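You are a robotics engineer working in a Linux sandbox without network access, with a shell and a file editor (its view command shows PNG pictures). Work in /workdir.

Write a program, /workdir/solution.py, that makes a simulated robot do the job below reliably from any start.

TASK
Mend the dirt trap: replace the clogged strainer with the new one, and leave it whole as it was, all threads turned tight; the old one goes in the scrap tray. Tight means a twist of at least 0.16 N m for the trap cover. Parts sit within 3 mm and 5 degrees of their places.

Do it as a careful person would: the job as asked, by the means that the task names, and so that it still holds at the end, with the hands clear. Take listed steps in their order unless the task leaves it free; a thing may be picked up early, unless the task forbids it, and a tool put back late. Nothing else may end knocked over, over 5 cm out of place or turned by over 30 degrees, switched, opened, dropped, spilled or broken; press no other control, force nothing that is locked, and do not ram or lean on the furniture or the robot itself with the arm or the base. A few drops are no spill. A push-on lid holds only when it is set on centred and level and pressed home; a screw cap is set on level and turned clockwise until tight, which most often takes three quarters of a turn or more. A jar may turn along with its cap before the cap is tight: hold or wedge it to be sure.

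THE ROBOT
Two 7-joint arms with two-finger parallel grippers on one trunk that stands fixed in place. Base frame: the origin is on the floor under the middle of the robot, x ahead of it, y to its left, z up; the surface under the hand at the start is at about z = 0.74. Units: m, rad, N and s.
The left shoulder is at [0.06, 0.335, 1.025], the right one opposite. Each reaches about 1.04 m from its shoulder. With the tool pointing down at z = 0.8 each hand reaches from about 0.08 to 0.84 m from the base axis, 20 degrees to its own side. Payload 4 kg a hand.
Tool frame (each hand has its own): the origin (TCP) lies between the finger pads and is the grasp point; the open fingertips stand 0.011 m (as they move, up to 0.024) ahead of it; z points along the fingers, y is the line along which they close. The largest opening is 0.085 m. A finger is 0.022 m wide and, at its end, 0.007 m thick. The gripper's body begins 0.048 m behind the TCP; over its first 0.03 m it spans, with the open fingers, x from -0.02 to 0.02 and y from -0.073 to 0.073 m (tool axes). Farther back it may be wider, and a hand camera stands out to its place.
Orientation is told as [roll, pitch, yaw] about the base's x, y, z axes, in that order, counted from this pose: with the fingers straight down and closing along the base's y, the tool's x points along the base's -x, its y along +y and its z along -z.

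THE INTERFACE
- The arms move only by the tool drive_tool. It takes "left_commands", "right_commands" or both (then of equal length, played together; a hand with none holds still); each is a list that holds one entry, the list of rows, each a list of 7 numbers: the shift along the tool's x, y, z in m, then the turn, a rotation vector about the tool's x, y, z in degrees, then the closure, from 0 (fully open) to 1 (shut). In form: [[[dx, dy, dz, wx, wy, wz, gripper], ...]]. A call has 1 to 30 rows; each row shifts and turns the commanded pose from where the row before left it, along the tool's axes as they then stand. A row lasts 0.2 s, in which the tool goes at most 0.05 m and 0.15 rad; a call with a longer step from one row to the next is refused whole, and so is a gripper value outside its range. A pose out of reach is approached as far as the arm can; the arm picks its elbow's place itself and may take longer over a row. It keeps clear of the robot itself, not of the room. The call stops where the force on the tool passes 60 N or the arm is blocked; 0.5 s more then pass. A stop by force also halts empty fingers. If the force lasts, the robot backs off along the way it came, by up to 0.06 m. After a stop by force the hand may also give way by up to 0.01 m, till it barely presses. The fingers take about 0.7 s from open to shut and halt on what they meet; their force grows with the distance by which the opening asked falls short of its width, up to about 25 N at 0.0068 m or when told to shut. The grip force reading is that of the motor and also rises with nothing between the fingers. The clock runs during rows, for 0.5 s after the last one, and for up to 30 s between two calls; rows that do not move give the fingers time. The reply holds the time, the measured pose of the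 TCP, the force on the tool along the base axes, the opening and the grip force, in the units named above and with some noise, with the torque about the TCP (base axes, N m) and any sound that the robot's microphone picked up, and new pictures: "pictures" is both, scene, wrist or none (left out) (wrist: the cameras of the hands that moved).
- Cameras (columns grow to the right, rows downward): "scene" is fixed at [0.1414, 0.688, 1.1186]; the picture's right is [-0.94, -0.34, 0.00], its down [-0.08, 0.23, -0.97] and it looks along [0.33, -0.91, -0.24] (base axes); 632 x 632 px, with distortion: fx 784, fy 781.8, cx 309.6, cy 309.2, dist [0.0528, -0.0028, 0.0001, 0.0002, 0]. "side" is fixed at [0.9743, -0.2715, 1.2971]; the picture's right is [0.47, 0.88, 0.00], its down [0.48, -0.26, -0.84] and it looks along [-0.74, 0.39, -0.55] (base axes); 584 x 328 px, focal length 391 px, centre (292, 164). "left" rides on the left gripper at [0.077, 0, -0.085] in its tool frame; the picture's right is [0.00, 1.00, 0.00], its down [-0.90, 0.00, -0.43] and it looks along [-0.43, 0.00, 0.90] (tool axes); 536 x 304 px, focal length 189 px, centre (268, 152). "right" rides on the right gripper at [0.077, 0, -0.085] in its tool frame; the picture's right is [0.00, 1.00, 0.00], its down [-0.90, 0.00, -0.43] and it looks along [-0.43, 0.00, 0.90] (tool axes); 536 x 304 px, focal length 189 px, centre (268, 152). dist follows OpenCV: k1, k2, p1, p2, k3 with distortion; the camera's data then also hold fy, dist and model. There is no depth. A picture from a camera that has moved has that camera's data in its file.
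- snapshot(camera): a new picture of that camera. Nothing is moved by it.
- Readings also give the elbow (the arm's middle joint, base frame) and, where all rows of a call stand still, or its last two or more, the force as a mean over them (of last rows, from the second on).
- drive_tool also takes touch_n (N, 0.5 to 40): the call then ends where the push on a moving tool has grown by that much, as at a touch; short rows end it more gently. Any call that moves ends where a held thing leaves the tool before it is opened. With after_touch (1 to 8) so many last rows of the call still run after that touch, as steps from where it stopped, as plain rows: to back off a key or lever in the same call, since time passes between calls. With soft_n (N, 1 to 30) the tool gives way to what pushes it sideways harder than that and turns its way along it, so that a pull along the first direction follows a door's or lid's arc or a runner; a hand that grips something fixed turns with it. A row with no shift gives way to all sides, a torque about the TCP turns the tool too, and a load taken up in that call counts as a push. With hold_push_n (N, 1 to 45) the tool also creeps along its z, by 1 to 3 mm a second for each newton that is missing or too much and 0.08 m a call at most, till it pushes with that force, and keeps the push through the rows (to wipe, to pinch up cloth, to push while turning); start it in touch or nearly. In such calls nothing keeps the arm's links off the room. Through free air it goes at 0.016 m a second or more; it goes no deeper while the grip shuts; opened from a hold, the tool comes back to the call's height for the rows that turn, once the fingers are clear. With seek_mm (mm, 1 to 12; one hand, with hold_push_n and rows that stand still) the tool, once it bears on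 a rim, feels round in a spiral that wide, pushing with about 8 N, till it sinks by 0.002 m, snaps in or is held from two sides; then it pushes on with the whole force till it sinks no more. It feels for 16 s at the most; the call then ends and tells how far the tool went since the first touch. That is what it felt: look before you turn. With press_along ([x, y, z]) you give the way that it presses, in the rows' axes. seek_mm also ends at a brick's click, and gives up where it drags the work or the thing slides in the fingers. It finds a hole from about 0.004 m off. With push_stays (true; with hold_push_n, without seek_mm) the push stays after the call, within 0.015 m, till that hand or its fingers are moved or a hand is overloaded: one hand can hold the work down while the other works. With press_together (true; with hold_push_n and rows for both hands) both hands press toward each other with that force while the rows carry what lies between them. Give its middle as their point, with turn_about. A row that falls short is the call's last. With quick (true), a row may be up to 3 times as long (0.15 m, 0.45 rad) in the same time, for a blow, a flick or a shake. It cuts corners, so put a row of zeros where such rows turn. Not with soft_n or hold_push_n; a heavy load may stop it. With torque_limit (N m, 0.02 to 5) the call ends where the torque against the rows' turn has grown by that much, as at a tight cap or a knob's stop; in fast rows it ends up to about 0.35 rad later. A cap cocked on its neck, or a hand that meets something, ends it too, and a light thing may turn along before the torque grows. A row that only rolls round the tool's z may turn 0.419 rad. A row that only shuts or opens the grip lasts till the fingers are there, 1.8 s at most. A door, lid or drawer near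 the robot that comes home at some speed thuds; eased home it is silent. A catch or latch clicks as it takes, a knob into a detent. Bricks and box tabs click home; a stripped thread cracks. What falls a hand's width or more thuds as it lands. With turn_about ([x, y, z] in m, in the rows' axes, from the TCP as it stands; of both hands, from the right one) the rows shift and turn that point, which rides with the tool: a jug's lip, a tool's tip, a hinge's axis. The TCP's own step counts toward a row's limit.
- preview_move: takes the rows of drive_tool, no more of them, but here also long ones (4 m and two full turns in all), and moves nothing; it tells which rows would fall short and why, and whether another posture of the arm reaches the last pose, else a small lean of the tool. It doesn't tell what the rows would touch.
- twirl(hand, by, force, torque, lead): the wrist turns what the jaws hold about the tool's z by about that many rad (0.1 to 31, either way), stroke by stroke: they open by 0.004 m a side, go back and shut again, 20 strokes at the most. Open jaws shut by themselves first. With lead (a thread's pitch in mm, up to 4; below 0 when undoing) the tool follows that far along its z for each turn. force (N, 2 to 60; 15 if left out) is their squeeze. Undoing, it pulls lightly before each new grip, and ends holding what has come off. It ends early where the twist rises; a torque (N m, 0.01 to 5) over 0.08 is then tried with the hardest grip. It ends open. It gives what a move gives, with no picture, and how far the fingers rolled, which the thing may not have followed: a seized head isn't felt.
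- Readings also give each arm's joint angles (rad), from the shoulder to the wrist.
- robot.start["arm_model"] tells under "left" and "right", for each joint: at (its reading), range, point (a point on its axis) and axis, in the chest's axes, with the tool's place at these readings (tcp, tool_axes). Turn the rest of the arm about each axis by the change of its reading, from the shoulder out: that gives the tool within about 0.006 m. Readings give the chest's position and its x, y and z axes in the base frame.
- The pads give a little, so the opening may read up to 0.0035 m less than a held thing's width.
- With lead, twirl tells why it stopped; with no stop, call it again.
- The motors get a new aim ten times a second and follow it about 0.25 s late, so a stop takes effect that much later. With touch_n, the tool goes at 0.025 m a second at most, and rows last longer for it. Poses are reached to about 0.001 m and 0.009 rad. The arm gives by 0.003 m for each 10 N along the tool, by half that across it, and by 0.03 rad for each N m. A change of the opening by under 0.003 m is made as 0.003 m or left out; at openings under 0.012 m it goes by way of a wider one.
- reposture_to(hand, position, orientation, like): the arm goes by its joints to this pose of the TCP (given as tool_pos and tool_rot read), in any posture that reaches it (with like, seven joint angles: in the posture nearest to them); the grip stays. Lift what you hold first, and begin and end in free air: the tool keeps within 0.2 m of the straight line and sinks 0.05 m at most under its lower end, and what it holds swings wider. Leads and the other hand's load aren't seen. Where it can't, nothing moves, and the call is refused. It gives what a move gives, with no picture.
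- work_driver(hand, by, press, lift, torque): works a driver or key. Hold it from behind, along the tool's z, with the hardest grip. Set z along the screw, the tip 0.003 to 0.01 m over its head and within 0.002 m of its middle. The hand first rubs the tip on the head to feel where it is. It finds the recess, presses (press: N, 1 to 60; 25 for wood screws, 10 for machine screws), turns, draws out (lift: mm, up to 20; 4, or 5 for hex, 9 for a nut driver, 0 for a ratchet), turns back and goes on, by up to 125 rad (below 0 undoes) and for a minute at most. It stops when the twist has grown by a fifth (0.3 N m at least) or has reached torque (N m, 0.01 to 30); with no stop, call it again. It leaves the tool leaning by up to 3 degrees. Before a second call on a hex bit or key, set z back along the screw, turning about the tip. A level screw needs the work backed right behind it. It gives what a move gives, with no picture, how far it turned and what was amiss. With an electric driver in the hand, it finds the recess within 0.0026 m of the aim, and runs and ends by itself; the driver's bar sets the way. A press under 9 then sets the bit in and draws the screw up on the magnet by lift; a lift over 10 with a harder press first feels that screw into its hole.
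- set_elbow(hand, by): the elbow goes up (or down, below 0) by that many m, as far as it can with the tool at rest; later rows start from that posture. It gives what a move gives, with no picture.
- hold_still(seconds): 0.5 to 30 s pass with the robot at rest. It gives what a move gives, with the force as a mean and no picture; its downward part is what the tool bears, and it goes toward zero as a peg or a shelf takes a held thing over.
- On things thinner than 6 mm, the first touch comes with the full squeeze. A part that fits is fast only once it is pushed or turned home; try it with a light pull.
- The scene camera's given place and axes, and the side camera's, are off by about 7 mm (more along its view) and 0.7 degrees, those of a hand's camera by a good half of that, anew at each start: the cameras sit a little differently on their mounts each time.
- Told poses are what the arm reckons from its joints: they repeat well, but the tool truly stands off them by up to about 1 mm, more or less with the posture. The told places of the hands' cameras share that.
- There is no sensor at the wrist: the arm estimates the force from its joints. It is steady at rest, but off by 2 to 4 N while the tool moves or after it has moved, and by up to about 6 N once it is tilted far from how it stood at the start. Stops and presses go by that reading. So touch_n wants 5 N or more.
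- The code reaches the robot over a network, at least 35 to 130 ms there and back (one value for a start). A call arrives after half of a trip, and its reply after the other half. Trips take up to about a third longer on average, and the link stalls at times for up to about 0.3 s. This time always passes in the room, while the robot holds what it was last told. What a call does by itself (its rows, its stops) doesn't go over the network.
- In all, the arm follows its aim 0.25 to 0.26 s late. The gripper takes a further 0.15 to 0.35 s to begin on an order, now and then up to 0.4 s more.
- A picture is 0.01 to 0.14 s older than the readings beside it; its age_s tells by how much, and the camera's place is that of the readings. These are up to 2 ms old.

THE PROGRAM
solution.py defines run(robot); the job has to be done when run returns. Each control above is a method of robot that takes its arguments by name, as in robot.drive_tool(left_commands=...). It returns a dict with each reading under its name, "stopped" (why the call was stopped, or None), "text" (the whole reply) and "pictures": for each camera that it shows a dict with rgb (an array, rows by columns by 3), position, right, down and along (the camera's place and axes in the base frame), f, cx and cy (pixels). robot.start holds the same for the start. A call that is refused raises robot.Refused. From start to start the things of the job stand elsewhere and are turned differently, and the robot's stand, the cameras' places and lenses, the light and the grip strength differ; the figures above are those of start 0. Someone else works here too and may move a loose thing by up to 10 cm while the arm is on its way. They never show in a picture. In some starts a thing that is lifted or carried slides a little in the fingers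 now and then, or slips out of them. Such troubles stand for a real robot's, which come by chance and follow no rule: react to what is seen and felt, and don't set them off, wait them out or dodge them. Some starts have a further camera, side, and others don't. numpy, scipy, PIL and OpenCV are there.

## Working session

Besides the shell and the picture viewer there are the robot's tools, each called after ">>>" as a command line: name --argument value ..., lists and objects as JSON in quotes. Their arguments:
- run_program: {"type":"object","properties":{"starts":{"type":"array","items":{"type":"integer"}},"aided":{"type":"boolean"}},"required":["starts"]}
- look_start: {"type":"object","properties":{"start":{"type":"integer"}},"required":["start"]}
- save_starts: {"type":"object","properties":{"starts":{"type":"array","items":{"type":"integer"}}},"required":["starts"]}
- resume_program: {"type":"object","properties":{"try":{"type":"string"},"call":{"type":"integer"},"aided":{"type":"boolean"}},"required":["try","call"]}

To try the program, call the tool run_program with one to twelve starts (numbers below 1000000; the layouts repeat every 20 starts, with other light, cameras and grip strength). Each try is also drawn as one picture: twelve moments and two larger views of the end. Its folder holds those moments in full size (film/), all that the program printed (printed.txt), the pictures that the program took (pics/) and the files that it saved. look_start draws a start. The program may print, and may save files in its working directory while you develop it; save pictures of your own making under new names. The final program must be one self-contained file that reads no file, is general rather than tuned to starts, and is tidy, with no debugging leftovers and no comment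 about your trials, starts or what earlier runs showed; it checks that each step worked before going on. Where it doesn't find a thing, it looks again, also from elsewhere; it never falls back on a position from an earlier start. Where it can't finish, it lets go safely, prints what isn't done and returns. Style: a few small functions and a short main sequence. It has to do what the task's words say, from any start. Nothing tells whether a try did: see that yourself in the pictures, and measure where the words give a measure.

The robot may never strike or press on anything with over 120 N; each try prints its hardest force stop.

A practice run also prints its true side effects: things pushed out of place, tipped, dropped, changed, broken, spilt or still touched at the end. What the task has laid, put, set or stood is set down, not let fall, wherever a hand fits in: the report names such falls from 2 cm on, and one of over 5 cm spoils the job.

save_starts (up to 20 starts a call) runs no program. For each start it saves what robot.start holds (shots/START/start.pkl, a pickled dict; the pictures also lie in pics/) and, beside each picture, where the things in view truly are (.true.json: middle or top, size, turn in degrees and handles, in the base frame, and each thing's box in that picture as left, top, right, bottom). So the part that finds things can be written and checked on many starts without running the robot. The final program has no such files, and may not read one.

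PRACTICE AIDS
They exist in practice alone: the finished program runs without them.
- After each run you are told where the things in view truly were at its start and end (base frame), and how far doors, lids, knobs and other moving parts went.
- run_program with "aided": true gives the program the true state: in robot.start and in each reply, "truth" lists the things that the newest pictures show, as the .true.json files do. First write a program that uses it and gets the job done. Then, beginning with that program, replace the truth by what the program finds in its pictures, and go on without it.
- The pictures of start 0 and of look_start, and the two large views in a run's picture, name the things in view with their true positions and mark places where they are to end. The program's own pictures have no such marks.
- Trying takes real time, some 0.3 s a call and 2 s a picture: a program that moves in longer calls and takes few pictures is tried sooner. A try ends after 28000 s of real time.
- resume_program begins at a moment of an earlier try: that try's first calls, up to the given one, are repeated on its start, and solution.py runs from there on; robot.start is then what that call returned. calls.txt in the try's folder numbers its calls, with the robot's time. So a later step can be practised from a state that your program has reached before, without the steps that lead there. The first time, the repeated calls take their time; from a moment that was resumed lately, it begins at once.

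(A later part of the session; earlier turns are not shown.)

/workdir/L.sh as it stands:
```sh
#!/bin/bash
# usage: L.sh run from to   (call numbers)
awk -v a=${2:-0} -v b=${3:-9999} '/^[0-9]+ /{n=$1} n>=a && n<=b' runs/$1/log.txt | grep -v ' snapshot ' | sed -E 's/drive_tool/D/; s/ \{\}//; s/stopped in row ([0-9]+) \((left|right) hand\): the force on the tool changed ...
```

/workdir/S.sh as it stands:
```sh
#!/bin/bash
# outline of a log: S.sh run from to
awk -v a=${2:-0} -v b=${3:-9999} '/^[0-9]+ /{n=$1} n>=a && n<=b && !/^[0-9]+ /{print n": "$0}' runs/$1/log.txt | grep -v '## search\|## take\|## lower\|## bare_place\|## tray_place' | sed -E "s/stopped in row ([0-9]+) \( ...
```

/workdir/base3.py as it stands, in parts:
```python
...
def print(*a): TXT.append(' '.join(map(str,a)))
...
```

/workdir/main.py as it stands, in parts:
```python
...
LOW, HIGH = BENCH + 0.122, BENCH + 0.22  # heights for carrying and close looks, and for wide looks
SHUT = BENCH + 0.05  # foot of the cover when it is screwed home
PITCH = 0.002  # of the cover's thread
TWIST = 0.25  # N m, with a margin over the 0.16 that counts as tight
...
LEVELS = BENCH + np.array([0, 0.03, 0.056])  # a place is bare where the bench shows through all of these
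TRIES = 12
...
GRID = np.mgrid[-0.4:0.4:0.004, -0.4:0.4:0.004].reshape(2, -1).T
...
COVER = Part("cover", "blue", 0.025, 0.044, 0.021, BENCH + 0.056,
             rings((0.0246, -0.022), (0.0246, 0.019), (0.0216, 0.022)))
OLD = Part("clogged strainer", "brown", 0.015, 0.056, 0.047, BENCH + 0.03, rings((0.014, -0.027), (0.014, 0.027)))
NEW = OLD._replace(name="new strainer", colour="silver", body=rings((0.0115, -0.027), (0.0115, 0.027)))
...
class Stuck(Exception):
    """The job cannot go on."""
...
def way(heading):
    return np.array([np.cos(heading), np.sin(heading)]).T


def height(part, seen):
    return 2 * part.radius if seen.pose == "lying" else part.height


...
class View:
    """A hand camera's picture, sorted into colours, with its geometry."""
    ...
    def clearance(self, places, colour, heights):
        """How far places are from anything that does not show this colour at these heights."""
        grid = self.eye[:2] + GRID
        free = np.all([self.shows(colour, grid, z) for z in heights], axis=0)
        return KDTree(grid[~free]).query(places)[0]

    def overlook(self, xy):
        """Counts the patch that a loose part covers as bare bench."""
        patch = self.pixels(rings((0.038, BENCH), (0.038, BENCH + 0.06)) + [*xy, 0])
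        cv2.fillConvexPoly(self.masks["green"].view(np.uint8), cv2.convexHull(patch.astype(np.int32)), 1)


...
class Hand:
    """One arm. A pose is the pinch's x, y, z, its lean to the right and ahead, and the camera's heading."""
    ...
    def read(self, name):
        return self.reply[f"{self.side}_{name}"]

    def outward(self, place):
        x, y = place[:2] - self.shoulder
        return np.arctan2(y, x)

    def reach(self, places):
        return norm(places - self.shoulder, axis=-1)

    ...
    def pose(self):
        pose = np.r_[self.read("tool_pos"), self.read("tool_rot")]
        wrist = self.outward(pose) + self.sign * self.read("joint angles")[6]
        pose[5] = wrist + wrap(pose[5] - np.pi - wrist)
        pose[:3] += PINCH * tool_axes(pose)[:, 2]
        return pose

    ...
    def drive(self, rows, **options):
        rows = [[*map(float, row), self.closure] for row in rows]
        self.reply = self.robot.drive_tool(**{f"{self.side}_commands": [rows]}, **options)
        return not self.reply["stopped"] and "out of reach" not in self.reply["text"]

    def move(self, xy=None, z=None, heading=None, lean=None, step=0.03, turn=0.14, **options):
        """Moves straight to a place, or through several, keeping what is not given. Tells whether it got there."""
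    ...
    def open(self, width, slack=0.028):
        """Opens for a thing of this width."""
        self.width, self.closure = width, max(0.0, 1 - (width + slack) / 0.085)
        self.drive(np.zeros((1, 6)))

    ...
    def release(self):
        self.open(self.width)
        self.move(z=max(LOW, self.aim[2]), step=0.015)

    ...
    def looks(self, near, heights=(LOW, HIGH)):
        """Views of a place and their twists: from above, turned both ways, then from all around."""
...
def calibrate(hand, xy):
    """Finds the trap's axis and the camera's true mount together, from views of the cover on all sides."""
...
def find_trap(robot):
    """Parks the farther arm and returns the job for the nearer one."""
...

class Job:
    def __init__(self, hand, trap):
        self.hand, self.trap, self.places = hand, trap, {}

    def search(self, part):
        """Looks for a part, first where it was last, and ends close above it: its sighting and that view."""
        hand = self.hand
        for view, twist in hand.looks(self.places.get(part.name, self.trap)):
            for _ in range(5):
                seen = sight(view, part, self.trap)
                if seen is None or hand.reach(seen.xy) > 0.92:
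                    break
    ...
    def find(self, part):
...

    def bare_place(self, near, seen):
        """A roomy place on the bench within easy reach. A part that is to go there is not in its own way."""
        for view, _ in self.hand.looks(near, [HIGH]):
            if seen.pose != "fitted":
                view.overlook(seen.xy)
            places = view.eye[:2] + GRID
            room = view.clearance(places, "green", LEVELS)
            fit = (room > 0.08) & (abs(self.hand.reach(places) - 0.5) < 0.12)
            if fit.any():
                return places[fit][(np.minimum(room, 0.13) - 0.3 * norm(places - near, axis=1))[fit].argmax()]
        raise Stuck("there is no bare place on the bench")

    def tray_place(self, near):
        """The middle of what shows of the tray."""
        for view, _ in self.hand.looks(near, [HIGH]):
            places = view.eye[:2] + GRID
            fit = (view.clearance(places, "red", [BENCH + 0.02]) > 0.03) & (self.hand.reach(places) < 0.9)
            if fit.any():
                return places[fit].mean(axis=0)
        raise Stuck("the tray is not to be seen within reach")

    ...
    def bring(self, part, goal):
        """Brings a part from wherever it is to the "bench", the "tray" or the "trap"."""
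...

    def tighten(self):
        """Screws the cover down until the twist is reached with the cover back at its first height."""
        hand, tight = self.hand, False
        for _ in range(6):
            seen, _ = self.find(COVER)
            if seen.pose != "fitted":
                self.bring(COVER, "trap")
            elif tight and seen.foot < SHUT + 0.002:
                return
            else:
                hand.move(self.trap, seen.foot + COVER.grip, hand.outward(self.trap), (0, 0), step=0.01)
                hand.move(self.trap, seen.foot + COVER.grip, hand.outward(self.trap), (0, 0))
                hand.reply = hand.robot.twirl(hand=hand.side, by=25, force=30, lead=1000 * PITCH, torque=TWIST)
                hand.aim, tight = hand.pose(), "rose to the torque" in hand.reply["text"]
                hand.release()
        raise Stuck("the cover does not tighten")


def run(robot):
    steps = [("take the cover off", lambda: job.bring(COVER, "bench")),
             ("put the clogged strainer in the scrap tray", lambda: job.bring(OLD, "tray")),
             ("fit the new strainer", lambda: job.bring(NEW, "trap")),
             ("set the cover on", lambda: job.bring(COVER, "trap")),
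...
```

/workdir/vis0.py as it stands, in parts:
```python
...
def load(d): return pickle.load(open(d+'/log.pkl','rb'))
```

View /workdir/pics/a.png

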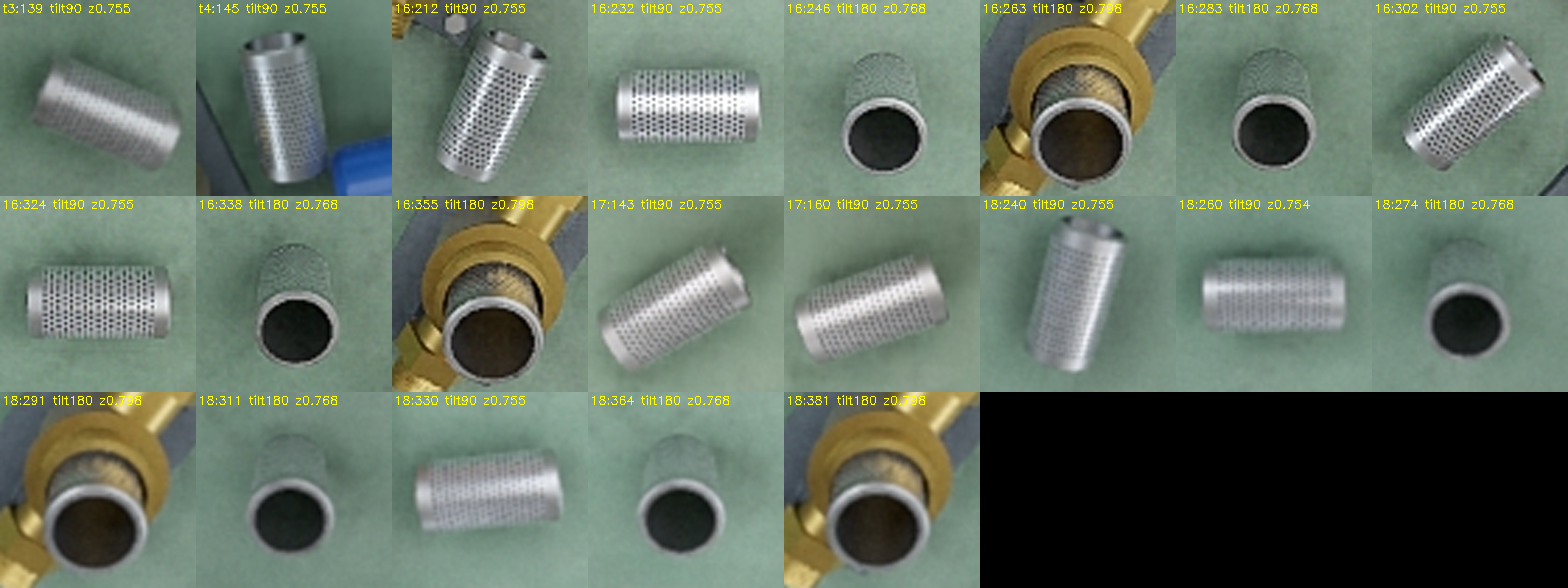

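```bash
cd /workdir && cat main.py spy.py > solution.py
```

```text
(no output)
```

>>> run_program --starts '[31,106,130,126,127,124,125,101,103,34,35,36]' --aided true

```text
start 31: the program ran to its end; ended at 312 s after 155 calls; force stops 0; side effects: none; picture: runs/027_start31/film.png
truly, at the start (base frame, m): new strainer middle [0.285, -0.024, 0.768], turned -148.0 degrees; trap cover middle [0.42, 0.01, 0.812], turned -180.0 degrees; trap scrap top [0.575, 0.05, 0.744], turned -180.0 degrees; scrap tray middle [0.575, 0.05, 0.754], turned -180.0 degrees
truly, at the end (base frame, m): new strainer middle [0.419, 0.009, 0.798], turned -149.0 degrees; trap cover middle [0.42, 0.01, 0.812], turned -132.0 degrees; clogged strainer middle [0.573, 0.049, 0.772], turned -179.0 degrees; trap scrap top [0.575, 0.05, 0.744], turned -180.0 degrees; scrap tray middle [0.575, 0.05, 0.754], turned -180.0 degrees
The dirt trap is mended.

start 106: the program ran to its end; ended at 394 s after 206 calls; force stops 0; side effects: none; picture: runs/027_start106/film.png
truly, at the start (base frame, m): new strainer middle [0.549, 0.092, 0.768], turned 32.0 degrees; trap cover middle [0.52, 0.01, 0.812], turned -180.0 degrees; trap scrap top [0.675, 0.05, 0.744], turned -180.0 degrees; scrap tray middle [0.675, 0.05, 0.754], turned -180.0 degrees
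truly, at the end (base frame, m): new strainer middle [0.52, 0.011, 0.798], turned 36.0 degrees; trap cover middle [0.52, 0.01, 0.812], turned -133.0 degrees; clogged strainer middle [0.674, 0.051, 0.772], turned -180.0 degrees; trap scrap top [0.675, 0.05, 0.744], turned -180.0 degrees; scrap tray middle [0.675, 0.05, 0.754], turned -180.0 degrees
Trying again: the new strainer is not in the fingers.
The dirt trap is mended.

start 130: the program ran to its end; ended at 320 s after 155 calls; force stops 0; side effects: none; picture: runs/027_start130/film.png
truly, at the start (base frame, m): new strainer middle [0.638, -0.118, 0.768], turned -126.0 degrees; trap cover middle [0.573, -0.05, 0.812], turned -135.0 degrees; trap scrap top [0.654, 0.088, 0.744], turned -135.0 degrees; scrap tray middle [0.654, 0.088, 0.754], turned -135.0 degrees
truly, at the end (base frame, m): new strainer middle [0.573, -0.049, 0.798], turned -127.0 degrees; trap cover middle [0.573, -0.05, 0.812], turned -92.0 degrees; clogged strainer middle [0.653, 0.088, 0.772], turned -135.0 degrees; trap scrap top [0.654, 0.089, 0.744], turned -135.0 degrees; scrap tray middle [0.654, 0.089, 0.754], turned -135.0 degrees
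The dirt trap is mended.

start 126: the program ran to its end; ended at 318 s after 155 calls; force stops 0; side effects: none; picture: runs/027_start126/film.png
truly, at the start (base frame, m): new strainer middle [0.549, 0.092, 0.768], turned 32.0 degrees; trap cover middle [0.52, 0.01, 0.812], turned -180.0 degrees; trap scrap top [0.675, 0.05, 0.744], turned -180.0 degrees; scrap tray middle [0.675, 0.05, 0.754], turned -180.0 degrees
truly, at the end (base frame, m): new strainer middle [0.521, 0.011, 0.798], turned 32.0 degrees; trap cover middle [0.52, 0.01, 0.812], turned -130.0 degrees; clogged strainer middle [0.675, 0.054, 0.772], turned -179.0 degrees; trap scrap top [0.675, 0.05, 0.744], turned -180.0 degrees; scrap tray middle [0.675, 0.05, 0.754], turned -180.0 degrees
The dirt trap is mended.

start 127: the program ran to its end; ended at 431 s after 223 calls; force stops 0; side effects: none; picture: runs/027_start127/film.png
truly, at the start (base frame, m): new strainer middle [0.501, -0.007, 0.768], turned 86.0 degrees; trap cover middle [0.57, -0.09, 0.812], turned -180.0 degrees; trap scrap top [0.725, -0.05, 0.744], turned -180.0 degrees
truly, at the end (base frame, m): new strainer middle [0.571, -0.089, 0.798], turned 86.0 degrees; trap cover middle [0.57, -0.09, 0.812], turned 145.0 degrees; clogged strainer middle [0.726, -0.05, 0.772], turned -180.0 degrees; trap scrap top [0.725, -0.05, 0.744], turned -180.0 degrees; scrap tray middle [0.725, -0.05, 0.754], turned -180.0 degrees
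Trying again: the cover is not in the fingers.
The dirt trap is mended.

start 124: the program ran to its end; ended at 332 s after 169 calls; force stops 0; side effects: none; picture: runs/027_start124/film.png
truly, at the start (base frame, m): new strainer middle [0.708, -0.052, 0.768], turned 20.0 degrees; trap cover middle [0.573, -0.05, 0.812], turned -135.0 degrees; trap scrap top [0.654, 0.088, 0.744], turned -135.0 degrees; scrap tray middle [0.654, 0.088, 0.754], turned -135.0 degrees
truly, at the end (base frame, m): new strainer middle [0.573, -0.049, 0.798], turned 20.0 degrees; trap cover middle [0.573, -0.05, 0.812], turned -90.0 degrees; clogged strainer middle [0.654, 0.091, 0.772], turned -135.0 degrees; trap scrap top [0.654, 0.089, 0.744], turned -135.0 degrees; scrap tray middle [0.654, 0.089, 0.754], turned -135.0 degrees
Trying again: the cover has moved.
The dirt trap is mended.

start 125: the program ran to its end; ended at 315 s after 155 calls; force stops 0; side effects: none; picture: runs/027_start125/film.png
truly, at the start (base frame, m): new strainer middle [0.28, -0.041, 0.768], turned -65.0 degrees; trap cover middle [0.42, 0.01, 0.812], turned -180.0 degrees; trap scrap top [0.338, 0.139, 0.744], turned 48.0 degrees; scrap tray middle [0.338, 0.139, 0.754], turned 48.0 degrees; dial lid middle [0.82, -0.05, 0.746], turned -180.0 degrees
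truly, at the end (base frame, m): new strainer middle [0.42, 0.009, 0.798], turned -65.0 degrees; trap cover middle [0.42, 0.01, 0.812], turned -132.0 degrees; clogged strainer middle [0.336, 0.14, 0.772], turned -179.0 degrees; trap scrap top [0.338, 0.139, 0.744], turned 48.0 degrees; scrap tray middle [0.338, 0.139, 0.754], turned 48.0 degrees
The dirt trap is mended.

start 101: the program ran to its end; ended at 329 s after 157 calls; force stops 0; side effects: none; picture: runs/027_start101/film.png
truly, at the start (base frame, m): new strainer middle [0.364, -0.17, 0.768], turned 161.0 degrees; trap cover middle [0.47, -0.09, 0.812], turned -180.0 degrees; trap scrap top [0.625, -0.05, 0.744], turned -180.0 degrees; scrap tray middle [0.625, -0.05, 0.754], turned -180.0 degrees
truly, at the end (base frame, m): new strainer middle [0.47, -0.089, 0.798], turned 161.0 degrees; trap cover middle [0.47, -0.09, 0.812], turned -134.0 degrees; clogged strainer middle [0.624, -0.049, 0.772], turned -180.0 degrees; trap scrap top [0.625, -0.05, 0.744], turned -180.0 degrees; scrap tray middle [0.625, -0.05, 0.754], turned -180.0 degrees
The dirt trap is mended.

start 103: the program ran to its end; ended at 348 s after 171 calls; force stops 0; side effects: none; picture: runs/027_start103/film.png
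truly, at the start (base frame, m): new strainer middle [0.389, -0.03, 0.768], turned -1.0 degrees; trap cover middle [0.52, -0.09, 0.812], turned -180.0 degrees; trap scrap top [0.675, -0.05, 0.744], turned -180.0 degrees; scrap tray middle [0.675, -0.05, 0.754], turned -180.0 degrees
truly, at the end (base frame, m): new strainer middle [0.521, -0.09, 0.798], turned -2.0 degrees; trap cover middle [0.52, -0.09, 0.812], turned -128.0 degrees; clogged strainer middle [0.674, -0.049, 0.772], turned 180.0 degrees; trap scrap top [0.675, -0.05, 0.744], turned -180.0 degrees; scrap tray middle [0.675, -0.05, 0.754], turned -180.0 degrees
Trying again: the new strainer has moved.
The dirt trap is mended.

start 34: the program ran to its end; ended at 322 s after 155 calls; force stops 0; side effects: none; picture: runs/027_start34/film.png
truly, at the start (base frame, m): new strainer middle [0.412, 0.055, 0.768], turned -87.0 degrees; trap cover middle [0.52, -0.04, 0.812], turned -180.0 degrees; trap scrap top [0.675, 0.0, 0.744], turned -180.0 degrees; scrap tray middle [0.675, 0.0, 0.754], turned -180.0 degrees
truly, at the end (base frame, m): new strainer middle [0.521, -0.04, 0.798], turned -87.0 degrees; trap cover middle [0.52, -0.04, 0.812], turned -132.0 degrees; clogged strainer middle [0.677, -0.002, 0.772], turned 179.0 degrees; trap scrap top [0.675, 0.0, 0.744], turned -180.0 degrees; scrap tray middle [0.675, 0.0, 0.754], turned -180.0 degrees
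The dirt trap is mended.

start 35: the program ran to its end; ended at 322 s after 161 calls; force stops 0; side effects: none; picture: runs/027_start35/film.png
truly, at the start (base frame, m): new strainer middle [0.35, -0.077, 0.768], turned -158.0 degrees; trap cover middle [0.47, -0.09, 0.812], turned -180.0 degrees; trap scrap top [0.625, -0.05, 0.744], turned -180.0 degrees; scrap tray middle [0.625, -0.05, 0.754], turned -180.0 degrees
truly, at the end (base frame, m): new strainer middle [0.47, -0.09, 0.798], turned -156.0 degrees; trap cover middle [0.47, -0.09, 0.812], turned -132.0 degrees; clogged strainer middle [0.625, -0.05, 0.772], turned 179.0 degrees; trap scrap top [0.625, -0.05, 0.744], turned -180.0 degrees; scrap tray middle [0.625, -0.05, 0.754], turned -180.0 degrees
The dirt trap is mended.

start 36: the program ran to its end; ended at 347 s after 174 calls; force stops 0; side effects: none; picture: runs/027_start36/film.png
truly, at the start (base frame, m): new strainer middle [0.459, -0.198, 0.768], turned 162.0 degrees; trap cover middle [0.47, -0.09, 0.812], turned -180.0 degrees; trap scrap top [0.625, -0.05, 0.744], turned -180.0 degrees; scrap tray middle [0.625, -0.05, 0.754], turned -180.0 degrees
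truly, at the end (base frame, m): new strainer middle [0.471, -0.089, 0.798], turned 162.0 degrees; trap cover middle [0.47, -0.09, 0.812], turned -134.0 degrees; clogged strainer middle [0.623, -0.049, 0.772], turned 180.0 degrees; trap scrap top [0.625, -0.05, 0.744], turned -180.0 degrees; scrap tray middle [0.625, -0.05, 0.754], turned -180.0 degrees
Trying again: the cover is not in the fingers.
The dirt trap is mended.
```

```bash
cd /workdir && grep -h "heard" runs/024_*/log.txt runs/027_*/log.txt | cut -c1-90 | sort | uniq -c; grep -h -A1 "twirl" runs/027_start3[145]/log.txt | cut -c1-330; for s in 106 127 36; do ./S.sh 027_start$s 60 230 150 | grep -A5 -B1 "Trying"; done
```

```text
      1       heard: thud | stopped in row 8 (left hand): the held thing left the tool; the comman
141  twirl {'by': 25, 'force': 30, 'lead': 2.0, 'torque': 0.25} t275.7 l [0.4205, 0.0093, 0.825] [-0.005, -0.01, -1.268] F[-2.8, 0.5, 1.6] Tz0.09 q[0.1, 0.9, -1.0, 1.7, 0.9, 1.1, 3.0] w0.0741/0.0
      fingers rolled: 16.232 | strokes: 6
--
148  twirl {'by': 25, 'force': 30, 'lead': 2.0, 'torque': 0.25} t304.1 l [0.4203, 0.0094, 0.8227] [-0.004, 0.0, 0.928] F[-1.8, 0.4, 1.4] Tz-0.04 q[0.4, 0.7, -0.5, 1.7, 0.5, 0.9, 1.1] w0.0741/0.0
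      fingers rolled: 2.147 | strokes: 3 | stopped: the twist at the wrist rose to the torque asked for
--
141  twirl {'by': 25, 'force': 30, 'lead': 2.0, 'torque': 0.25} t284.1 r [0.5198, -0.0397, 0.825] [0.005, 0.007, 0.21] F[-0.3, -0.4, -0.3] Tz0.23 q[1.0, 0.9, 0.7, 1.5, -0.6, 1.1, -3.0] w0.0733/0.1
      fingers rolled: 16.057 | strokes: 6
--
148  twirl {'by': 25, 'force': 30, 'lead': 2.0, 'torque': 0.25} t313.1 r [0.5202, -0.0401, 0.8229] [-0.002, 0.003, 2.019] F[0.9, -1.2, 1.1] Tz0.02 q[0.8, 0.8, 0.4, 1.5, -0.3, 0.9, -1.4] w0.0736/0.1
      fingers rolled: 2.461 | strokes: 3 | stopped: the twist at the wrist rose to the torque asked for
--
147  twirl {'by': 25, 'force': 30, 'lead': 2.0, 'torque': 0.25} t285.6 r [0.47, -0.0905, 0.8249] [-0.014, -0.003, 0.005] F[0.8, -1.8, 1.3] Tz0.12 q[1.1, 0.8, 0.9, 1.7, -0.7, 1.0, -3.1] w0.0732/0.0
      fingers rolled: 16.232 | strokes: 6
--
154  twirl {'by': 25, 'force': 30, 'lead': 2.0, 'torque': 0.25} t313.7 r [0.4698, -0.0908, 0.8237] [-0.005, 0.003, 2.175] F[-1.0, -1.1, 0.0] Tz0.19 q[0.8, 0.7, 0.4, 1.7, -0.4, 0.8, -1.2] w0.0727/0.1
      fingers rolled: 2.147 | strokes: 3 | stopped: the twist at the wrist rose to the torque asked for
110: stopped in row 3 (left hand): the held thing left the tool; the commanded pose is now the measured one
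110: >>> Trying again: the new is not in the fingers.
114: SEE new (0.42, [0.5956, 0.1238], 0.74, 'lying', 3.72) | true ([0.596, 0.122, 0.755], 0.74, 90)
116: SEE new (0.45, [0.595, 0.1225], 0.74, 'lying', 3.7) | true ([0.596, 0.122, 0.755], 0.74, 90)
116: ## tip ['new', '.']
118: ## shift ['new', [0.5532, 0.1392], 0.74, 0.632]
135: SEE new (0.29, [0.556, 0.1392], 0.74, 'lying', 4.35) | true ([0.557, 0.138, 0.755], 0.737, 90)
132: stopped in row 8 (right hand): the held thing left the tool; the commanded pose is now the measured one
132: >>> Trying again: the cover is not in the fingers.
136: SEE cover (0.36, [0.7038, -0.267], 0.74, 'upturned', 0.0) | true ([0.704, -0.263, 0.762], 0.74, 180)
138: SEE cover (0.44, [0.7014, -0.2638], 0.74, 'upturned', 0.0) | true ([0.704, -0.263, 0.762], 0.74, 180)
138: ## tip ['cover', '.']
151: right hand out of reach, approached as far as the arm can: row 7 (row 7: joint 4 at its end (1 is at the shoulder); short by 0.002 m and 0.105 ra
152: SEE cover (0.19, [0.7037, -0.2653], 0.74, 'lying', 4.81) | true ([0.705, -0.264, 0.765], 0.73, 90)
132: stopped in row 7 (right hand): the held thing left the tool; the commanded pose is now the measured one
132: >>> Trying again: the cover is not in the fingers.
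136: SEE cover (0.31, [0.5477, -0.19], 0.74, 'standing', 0.0) | true ([0.546, -0.191, 0.762], 0.74, 0)
138: SEE cover (0.3, [0.548, -0.1901], 0.74, 'standing', 0.0) | true ([0.546, -0.191, 0.762], 0.74, 0)
138: ## shift ['cover', [0.4715, -0.089], 0.796]
144: SEE cover (0.28, [0.5478, -0.1903], 0.74, 'standing', 0.0) | true ([0.546, -0.191, 0.762], 0.74, 0)
155: SEE cover (0.23, [0.4715, -0.089], 0.7963, 'fitted', 0.0) | true ([0.47, -0.09, 0.818], 0.796, 0)
```

View /workdir/runs/027_start127/film.png

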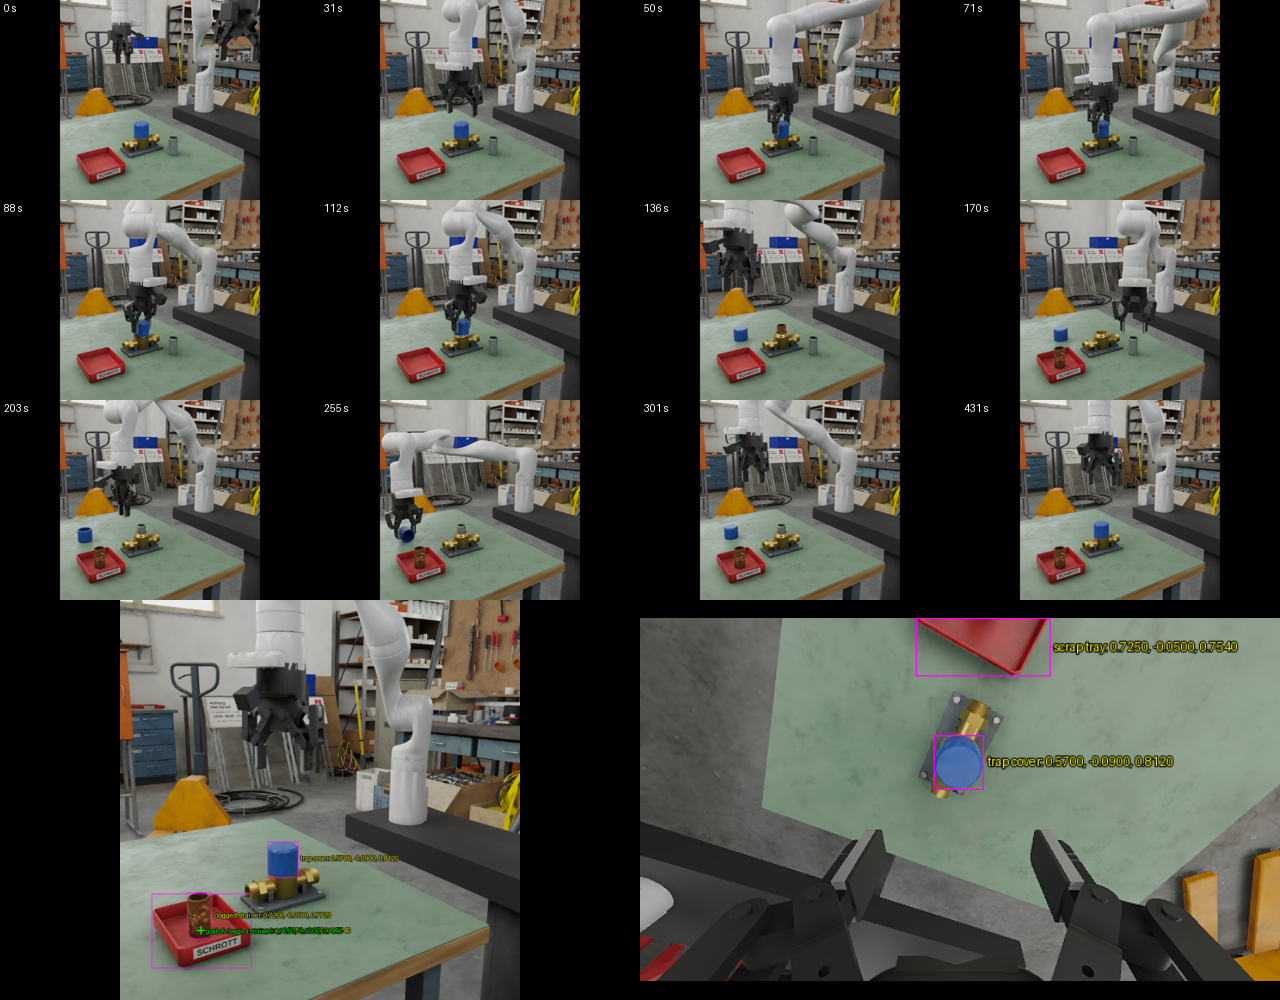

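```bash
cd /workdir && cat > t16.py <<'E'
import pickle,numpy as np,glob
from numpy.linalg import norm
for d in sorted(glob.glob('runs/0*')):
    try: L=pickle.load(open(d+'/log.pkl','rb'))
    except Exception: continue
    if d[5:8] in('021','022','023','016','018','019'): continue
    for name in('clogged strainer','scrap tray','new strainer','trap cover'):
        P=[(e.get('n',k),np.array(e['truth'][name]['centre'])) for k,e in enumerate(L) if name in e['truth']]
        M=[(b[0],a[1].round(2).tolist(),b[1].round(2).tolist()) for a,b in zip(P,P[1:]) if norm(a[1]-b[1])>0.012]
        if len(M)>dict(c=1,s=0,n=1,t=2)[name[0]] and name[0] in 'cs': print(d[5:],name,M[:4])
E
python t16.py | cut -c1-260; grep -l "has moved" runs/*/printed.txt | while read f; do echo $f $(grep -h "has moved" $f | sed 's/Trying again: the//'); done
```

```text
006_start0 clogged strainer [(22, [0.42, 0.01, 0.8], [0.42, 0.01, 0.84]), (23, [0.42, 0.01, 0.84], [0.56, 0.04, 0.84]), (24, [0.56, 0.04, 0.84], [0.56, 0.04, 0.78])]
006_start2 clogged strainer [(22, [0.42, 0.01, 0.8], [0.42, 0.01, 0.84]), (23, [0.42, 0.01, 0.84], [0.27, 0.01, 0.84]), (24, [0.27, 0.01, 0.84], [0.27, 0.01, 0.78])]
006_start3 clogged strainer [(22, [0.52, -0.09, 0.8], [0.52, -0.09, 0.84]), (23, [0.52, -0.09, 0.84], [0.66, -0.06, 0.84]), (24, [0.66, -0.06, 0.84], [0.66, -0.06, 0.78])]
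006_start5 clogged strainer [(22, [0.42, 0.01, 0.8], [0.42, 0.01, 0.84]), (23, [0.42, 0.01, 0.84], [0.33, 0.12, 0.84]), (24, [0.33, 0.12, 0.84], [0.33, 0.12, 0.78])]
006_start6 clogged strainer [(22, [0.52, 0.01, 0.8], [0.52, 0.01, 0.84]), (23, [0.52, 0.01, 0.84], [0.65, 0.06, 0.84]), (24, [0.65, 0.06, 0.84], [0.66, 0.06, 0.78])]
006_start9 clogged strainer [(22, [0.42, 0.06, 0.8], [0.42, 0.06, 0.84]), (23, [0.42, 0.06, 0.84], [0.39, 0.17, 0.84]), (24, [0.39, 0.17, 0.84], [0.39, 0.17, 0.78])]
011_start11 clogged strainer [(22, [0.42, 0.01, 0.8], [0.42, 0.01, 0.84]), (23, [0.42, 0.01, 0.84], [0.55, 0.06, 0.84]), (24, [0.55, 0.06, 0.84], [0.55, 0.06, 0.78])]
012_start1 clogged strainer [(22, [0.47, -0.09, 0.8], [0.47, -0.09, 0.84]), (23, [0.47, -0.09, 0.84], [0.6, -0.06, 0.84]), (24, [0.6, -0.06, 0.84], [0.6, -0.06, 0.78])]
012_start12 clogged strainer [(22, [0.42, 0.01, 0.8], [0.42, 0.01, 0.84]), (23, [0.42, 0.01, 0.84], [0.55, 0.06, 0.84]), (24, [0.55, 0.06, 0.84], [0.55, 0.06, 0.78])]
012_start13 clogged strainer [(22, [0.47, -0.14, 0.8], [0.47, -0.14, 0.84]), (23, [0.47, -0.14, 0.84], [0.6, -0.11, 0.84]), (24, [0.6, -0.11, 0.84], [0.6, -0.11, 0.78])]
012_start14 clogged strainer [(22, [0.52, -0.04, 0.8], [0.52, -0.04, 0.84]), (23, [0.52, -0.04, 0.84], [0.65, -0.01, 0.84]), (24, [0.65, -0.01, 0.84], [0.65, -0.01, 0.78])]
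012_start15 clogged strainer [(22, [0.47, -0.09, 0.8], [0.47, -0.09, 0.84]), (23, [0.47, -0.09, 0.84], [0.6, -0.06, 0.84]), (24, [0.6, -0.06, 0.84], [0.6, -0.06, 0.78])]
012_start16 clogged strainer [(22, [0.47, -0.09, 0.8], [0.47, -0.09, 0.84]), (23, [0.47, -0.09, 0.84], [0.6, -0.06, 0.84]), (24, [0.6, -0.06, 0.84], [0.6, -0.06, 0.78])]
012_start17 clogged strainer [(22, [0.47, 0.01, 0.8], [0.47, 0.01, 0.84]), (23, [0.47, 0.01, 0.84], [0.6, 0.06, 0.84]), (24, [0.6, 0.06, 0.84], [0.6, 0.06, 0.78])]
012_start18 clogged strainer [(22, [0.47, -0.04, 0.8], [0.47, -0.04, 0.84]), (23, [0.47, -0.04, 0.84], [0.6, -0.01, 0.84]), (24, [0.6, -0.01, 0.84], [0.6, -0.01, 0.78])]
012_start19 clogged strainer [(22, [0.42, 0.01, 0.8], [0.42, 0.01, 0.84]), (23, [0.42, 0.01, 0.84], [0.39, 0.15, 0.84]), (24, [0.39, 0.15, 0.84], [0.39, 0.15, 0.78])]
012_start2 clogged strainer [(22, [0.42, 0.01, 0.8], [0.42, 0.01, 0.84]), (23, [0.42, 0.01, 0.84], [0.26, 0.04, 0.84]), (24, [0.26, 0.04, 0.84], [0.26, 0.04, 0.78])]
012_start20 clogged strainer [(22, [0.42, 0.01, 0.8], [0.42, 0.01, 0.84]), (23, [0.42, 0.01, 0.84], [0.55, 0.06, 0.84]), (24, [0.55, 0.06, 0.84], [0.55, 0.06, 0.78])]
012_start21 clogged strainer [(22, [0.47, -0.09, 0.8], [0.47, -0.09, 0.84]), (23, [0.47, -0.09, 0.84], [0.6, -0.06, 0.84]), (24, [0.6, -0.06, 0.84], [0.6, -0.06, 0.78])]
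015_start12 clogged strainer [(127, [0.42, 0.01, 0.8], [0.37, -0.15, 0.77]), (130, [0.37, -0.15, 0.77], [0.38, -0.16, 0.77]), (131, [0.38, -0.16, 0.77], [0.42, -0.19, 0.77]), (142, [0.42, -0.19, 0.77], [0.42, -0.18, 0.76])]
015_start13 clogged strainer [(127, [0.47, -0.14, 0.8], [0.42, -0.3, 0.77]), (142, [0.42, -0.3, 0.77], [0.45, -0.29, 0.77]), (156, [0.45, -0.29, 0.77], [0.48, -0.28, 0.77]), (170, [0.48, -0.28, 0.77], [0.63, -0.1, 0.77])]
015_start15 clogged strainer [(134, [0.47, -0.09, 0.8], [0.42, -0.25, 0.77]), (149, [0.42, -0.25, 0.77], [0.44, -0.24, 0.77]), (163, [0.44, -0.24, 0.77], [0.42, -0.22, 0.76]), (177, [0.42, -0.22, 0.76], [0.62, -0.05, 0.76])]
015_start18 clogged strainer [(134, [0.47, -0.04, 0.8], [0.42, -0.2, 0.77]), (149, [0.42, -0.2, 0.77], [0.42, -0.2, 0.76]), (163, [0.42, -0.2, 0.76], [0.43, -0.2, 0.77]), (177, [0.43, -0.2, 0.77], [0.62, 0.0, 0.77])]
017_start0 clogged strainer [(92, [0.42, 0.01, 0.8], [0.57, 0.05, 0.84]), (98, [0.57, 0.05, 0.84], [0.57, 0.05, 0.77])]
017_start1 clogged strainer [(94, [0.47, -0.09, 0.8], [0.62, -0.05, 0.84]), (100, [0.62, -0.05, 0.84], [0.62, -0.05, 0.77])]
017_start5 clogged strainer [(91, [0.42, 0.01, 0.8], [0.34, 0.14, 0.84]), (99, [0.34, 0.14, 0.84], [0.34, 0.14, 0.77])]
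017_start6 clogged strainer [(92, [0.52, 0.01, 0.8], [0.68, 0.05, 0.84]), (98, [0.68, 0.05, 0.84], [0.68, 0.05, 0.77])]
017_start7 clogged strainer [(91, [0.57, -0.09, 0.8], [0.72, -0.05, 0.84]), (97, [0.72, -0.05, 0.84], [0.72, -0.05, 0.77])]
017_start8 clogged strainer [(94, [0.57, -0.14, 0.8], [0.72, -0.1, 0.84]), (100, [0.72, -0.1, 0.84], [0.72, -0.1, 0.77])]
017_start9 clogged strainer [(92, [0.42, 0.06, 0.8], [0.4, 0.19, 0.84]), (98, [0.4, 0.19, 0.84], [0.4, 0.19, 0.77])]
runs/020_start12/printed.txt cover has moved.
runs/024_start22/printed.txt new strainer has moved.
runs/027_start103/printed.txt new strainer has moved.
runs/027_start124/printed.txt cover has moved.
```

```bash
cd /workdir && cat e1.py; sed -n 110,118p runs/023_start19/calls.txt | cut -c1-150;  sed -n 172,177p runs/023_start19/calls.txt | cut -c1-150
```

```text
def run(robot):
    h = Hand(robot, 'left'); h.closure = 0.0; h.drive(np.zeros((1, 6)))
    job = Job(h, np.array([0.5205, 0.0095]))
    job.straighten(OLD)
    print(job.search(OLD))
110 176.7 s drive_tool
111 177.5 s drive_tool
112 178.4 s drive_tool
113 178.6 s snapshot
114 179.7 s drive_tool
115 179.9 s snapshot
116 180.1 s snapshot
117 181.9 s drive_tool
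118 182.0 s snapshot
172 271.9 s drive_tool
173 272.8 s drive_tool
174 275.2 s drive_tool
175 275.4 s snapshot
176 276.9 s drive_tool
177 277.1 s snapshot
```

```bash
cd /workdir && cat > e2.py <<'E'

import pickle as _p
def run(robot):
    class Fake:
        def __init__(s,P): s.P=list(P); s.mount=np.zeros(6)
        def look(s,*a): return View(s.P.pop(0),s.mount)
    h = Hand(robot, 'left'); h.closure = 0.0; h.drive(np.zeros((1, 6)))
    h.mount = np.array(MOUNT)
    job = Job(h, np.array([0.4202, 0.0109]))
    job.places[PART.name] = h.aim[:2]
    job.bring(PART, GOAL)
    h.move(z=HIGH)
E
python - <<'E'
import pickle,numpy as np
from main import *
class Fake:
    def __init__(s,P): s.P=list(P); s.mount=np.zeros(6)
    def look(s,*a): return View(s.P.pop(0),s.mount)
L=pickle.load(open('runs/023_start19/log.pkl','rb')); L=[e for e in L if e['cam'] in('left','right') and e['n']>0]
h=Fake(e['pic'] for e in L[1:5]); print(calibrate(h,np.array([0.42,0.01])))
open('e2a.py','w').write('\nMOUNT=%s\nPART,GOAL=OLD,"tray"\n'%h.mount.tolist())
open('e2b.py','w').write('\nMOUNT=%s\nPART,GOAL=NEW,"trap"\n'%h.mount.tolist())
E
cat main.py e2a.py e2.py spy.py > solution.py
```

```text
[0.42025809 0.01085968]
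```

>>> resume_program --try "023_start19" --call 112 --aided true

```text
start 19: the program ran to its end; ended at 217 s after 26 calls; force stops 0; side effects: none; picture: runs/028_start19/film.png
truly, at the start (base frame, m): new strainer middle [0.235, 0.049, 0.768], turned 89.0 degrees; trap cover middle [0.42, 0.01, 0.812], turned 180.0 degrees; trap scrap top [0.408, 0.137, 0.744], turned -45.0 degrees; scrap tray middle [0.408, 0.137, 0.754], turned -45.0 degrees
truly, at the end (base frame, m): new strainer middle [0.235, 0.049, 0.768], turned 89.0 degrees; trap cover middle [0.35, -0.127, 0.762], turned -127.0 degrees; clogged strainer middle [0.406, 0.141, 0.759], turned 126.0 degrees; trap scrap top [0.406, 0.14, 0.744], turned -46.0 degrees; scrap tray middle [0.406, 0.14, 0.754], turned -46.0 degrees
```

```bash
cd /workdir && cat main.py e2b.py e2.py spy.py > solution.py
```

```text
(no output)
```

>>> resume_program --try "023_start19" --call 173 --aided true

```text
start 19: the program ran to its end; ended at 458 s after 104 calls; force stops 0; side effects: trap scrap was pushed out of place; picture: runs/029_start19/film.png
truly, at the start (base frame, m): new strainer middle [0.235, 0.049, 0.768], turned 89.0 degrees; trap cover middle [0.42, 0.01, 0.812], turned 180.0 degrees; trap scrap top [0.408, 0.137, 0.744], turned -45.0 degrees; scrap tray middle [0.408, 0.137, 0.754], turned -45.0 degrees
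truly, at the end (base frame, m): new strainer middle [0.421, 0.01, 0.798], turned -73.0 degrees; trap cover middle [0.35, -0.127, 0.762], turned -127.0 degrees; clogged strainer middle [0.357, 0.179, 0.759], turned 124.0 degrees; trap scrap top [0.355, 0.179, 0.744], turned -56.0 degrees; scrap tray middle [0.355, 0.179, 0.754], turned -56.0 degrees
```

```bash
cd /workdir && ./S.sh 029_start19 0 120 170; ./L.sh 029_start19 0 120 150 | grep -B1 "TOUCH\|stopped\|out of reach" | head -30
```

```text
1: ## bring ['new', 'trap']
3: SEE new None | true ([0.204, 0.107, 0.755], 0.733, 89)
5: SEE new (1.0, [0.1955, 0.1146], 0.74, 'lying', 5.33) | true ([0.204, 0.107, 0.755], 0.733, 89)
7: SEE new None | true ([0.204, 0.107, 0.755], 0.733, 89)
9: SEE new (0.76, [0.1986, 0.1123], 0.74, 'lying', -0.94) | true ([0.204, 0.107, 0.755], 0.733, 89)
11: SEE new (0.55, [0.2037, 0.1082], 0.74, 'lying', 5.36) | true ([0.204, 0.107, 0.755], 0.733, 89)
11: ## tip ['new', '.']
17: ## shift ['new', [0.4824, -0.1155], 0.74, -1.4697]
34: SEE new (0.4, [0.4811, -0.1131], 0.74, 'lying', 3.9) | true ([0.482, -0.115, 0.754], 0.733, 90)
34: ## tip ['new', '.']
36: ## shift ['new', [0.5832, 0.0046], 0.74, 0.2464]
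53: SEE new (0.37, [0.5822, 0.0045], 0.74, 'lying', 1.01) | true ([0.583, 0.003, 0.754], 0.733, 90)
53: ## tip ['new', '.']
55: ## shift ['new', [0.6045, 0.0421], 0.74, 0.0686]
72: SEE new (0.5, [0.6034, 0.0425], 0.74, 'lying', 1.09) | true ([0.604, 0.041, 0.754], 0.733, 90)
72: ## tip ['new', '.']
86: SEE new (0.47, [0.6054, 0.047], 0.74, 'standing', 0.0) | true ([0.605, 0.046, 0.768], 0.74, 180)
86: ## shift ['new', [0.4202, 0.0109], 0.77]
92: SEE new (0.33, [0.6054, 0.0474], 0.74, 'standing', 0.0) | true ([0.605, 0.046, 0.768], 0.74, 180)
103: SEE new (0.56, [0.4206, 0.0114], 0.7697, 'fitted', 0.0) | true ([0.421, 0.01, 0.798], 0.77, 180)
30  D {'touch_n': 6} t332.9 l [0.4814, -0.1156, 0.7704] [-0.003, 0.002, -0.819] F[-0.3, -0.2, 1.8] q[0.6, 1.0, -0.4, 1.2, 0.4, 1.0, 2.9] w0.0561/23.4
      TOUCH row 9
--
49  D {'touch_n': 6} t367.3 l [0.5834, 0.0042, 0.7701] [0.003, 0.0, 1.01] F[-0.8, -1.2, 2.0] q[0.6, 1.0, 0.0, 1.1, -0.0, 1.0, 1.6] w0.0287/23.3
      TOUCH row 10
--
68  D {'touch_n': 6} t396.1 l [0.6047, 0.0419, 0.7692] [0.002, -0.003, 1.075] F[-1.0, -0.7, 2.7] q[0.5, 1.0, 0.0, 1.2, -0.0, 1.0, 1.6] w0.0287/24.0
      TOUCH row 10
--
82  D {'touch_n': 6} t424.2 l [0.6003, 0.0362, 0.7772] [0.002, -0.702, 1.085] F[-0.3, 0.6, 1.5] q[1.0, 1.2, 0.5, 1.0, 0.3, 1.2, 1.2] w0.029/23.8
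      TOUCH row 9
--
99  D {'touch_n': 6} t452.5 l [0.4199, 0.0106, 0.8282] [0.005, -0.004, 2.649] F[-0.4, 0.3, 2.3] q[1.0, 0.7, 0.4, 1.7, -0.4, 0.8, 0.1] w0.0287/23.7
      TOUCH row 9
```

```bash
cd /workdir && for d in runs/024_* runs/027_* runs/020_*; do grep "SEE cover" $d/log.txt | tail -1 | sed -E 's/.*\], (0\.[0-9]+), .fitted.*/\1/'; done | sort | tr '\n' ' '; echo; python - <<'E'
import pickle
L=pickle.load(open('/workdir/runs/027_start106/log.pkl','rb')); print(L[-1]['truth']['new strainer'])
E
grep -h "SEE new.*fitted\|SEE clogged.*fitted" runs/027_*/log.txt | sed -E 's/.*\], (0\.[0-9]+), .fitted.*/\1/' | sort | tr '\n' ' '
```

```text
0.7891 0.7894 0.7895 0.7895 0.7896 0.7897 0.7897 0.7899 0.7899 0.7899 0.7899 0.79 0.79 0.79 0.7901 0.7901 0.7902 0.7902 0.7902 0.7902 0.7903 0.7904 0.7904 0.7905 0.7906 0.7907 0.7908 0.7909 0.7912 
{'name': 'new strainer', 'centre': [0.52, 0.011, 0.798], 'size': [0.03, 0.03, 0.056], 'yaw': 36.0, 'tilt': 0, 'foot_top_z': [0.77, 0.826]}
0.7688 0.769 0.7691 0.7691 0.7692 0.7692 0.7695 0.7696 0.7699 0.7699 0.7702 0.7703 0.7707 0.7707 0.7708 0.7708 0.7709 0.7711 0.7711 0.7712 0.7712 0.7713 0.7713 0.7714 
```

```bash
cd /workdir && python - <<'E'
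s=open('main.py').read()
old=s[s.index("    def bare_place(self, near, seen):"):s.index("    def tray_place(self, near):")]
new='''    def bare_place(self, near, seen):
        """A roomy place on the bench within easy reach. A part that is to go there is not in its own way."""
        for view, _ in self.hand.looks(near, [HIGH]):
            if seen.pose != "fitted":
                view.overlook(seen.xy)
            places = view.eye[:2] + GRID
            room, distance = view.clearance(places, "green", LEVELS), norm(places - near, axis=1)
            fit = (room > 0.08) & (abs(self.hand.reach(places) - 0.5) < 0.12)
            if fit.any():
                worth = np.where(distance < 0.015, 1, np.minimum(room, 0.13) - 0.3 * distance)
                return places[fit][worth[fit].argmax()]
        raise Stuck("there is no bare place on the bench")

'''
s=s.replace(old,new)
old=s[s.index("    def tighten(self):"):s.index("def run(robot):")]
new='''    def tighten(self):
        """Screws the cover down until the twist is reached at its first height. One that jams is set on anew."""
        hand, tight = self.hand, False
        for _ in range(TRIES):
            seen, _ = self.find(COVER)
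            if seen.pose == "fitted" and not tight:
                above = self.trap, seen.foot + COVER.grip, hand.outward(self.trap), (0, 0)
                hand.move(*above, step=0.01)
                hand.move(*above)
                hand.reply = hand.robot.twirl(hand=hand.side, by=25, force=30, lead=1000 * PITCH, torque=TWIST)
                hand.aim, tight = hand.pose(), "rose to the torque" in hand.reply["text"]
                hand.release()
            elif seen.pose == "fitted" and seen.foot < SHUT + 0.003:
                return
            else:
                self.bring(COVER, "bench")
                self.bring(COVER, "trap")
                tight = False
        raise Stuck("the cover does not tighten")


'''
s=s.replace(old,new)
s=s.replace('''class Job:
    def __init__''','''class Job:
    """The working hand, the trap's axis, and where each part was last."""

    def __init__''')
open('main.py','w').write(s)
E
python -m pyflakes main.py 2>&1 | head; awk 'length>120' main.py | wc -l; wc -l main.py
cat > e3.py <<'E'

_tw = dict(n=0)
def run(robot):
    job = find_trap(robot)
    job.bring(COVER, "bench"); job.bring(OLD, "tray"); job.bring(NEW, "trap"); job.bring(COVER, "trap")
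    class R:
        def __getattr__(s, k): return getattr(robot, k)
        def twirl(s, **a):
            _tw['n'] += 1
            if _tw['n'] > 1: return robot.twirl(**a)
            r = dict(robot.twirl(**{**a, 'by': 4})); r['text'] += ' rose to the torque'; return r
    job.hand.robot = R()
    job.tighten(); print('tightened after', _tw['n'], 'twirls'); job.hand.move(z=HIGH)
E
cat main.py e3.py spy.py > solution.py
```

```text
python3.13: No module named pyflakes
0
585 main.py
```

>>> run_program --starts '[37]' --aided true

```text
start 37: the program ran to its end; ended at 515 s after 278 calls; force stops 0; side effects: none; picture: runs/030_start37/film.png
truly, at the start (base frame, m): new strainer middle [0.303, -0.018, 0.768], turned 130.0 degrees; trap cover middle [0.47, 0.01, 0.812], turned 180.0 degrees; trap scrap top [0.625, 0.05, 0.744], turned -180.0 degrees; scrap tray middle [0.625, 0.05, 0.754], turned -180.0 degrees
truly, at the end (base frame, m): new strainer middle [0.47, 0.01, 0.798], turned 151.0 degrees; trap cover middle [0.47, 0.01, 0.812], turned -117.0 degrees; clogged strainer middle [0.625, 0.05, 0.772], turned -179.0 degrees; trap scrap top [0.625, 0.05, 0.744], turned 180.0 degrees; scrap tray middle [0.625, 0.05, 0.754], turned 180.0 degrees
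Trying again: the new strainer has moved.
Trying again: the cover is not in the fingers.
Trying again: the cover is not in the fingers.
Trying again: the cover is not in the fingers.
tightened after 3 twirls
```

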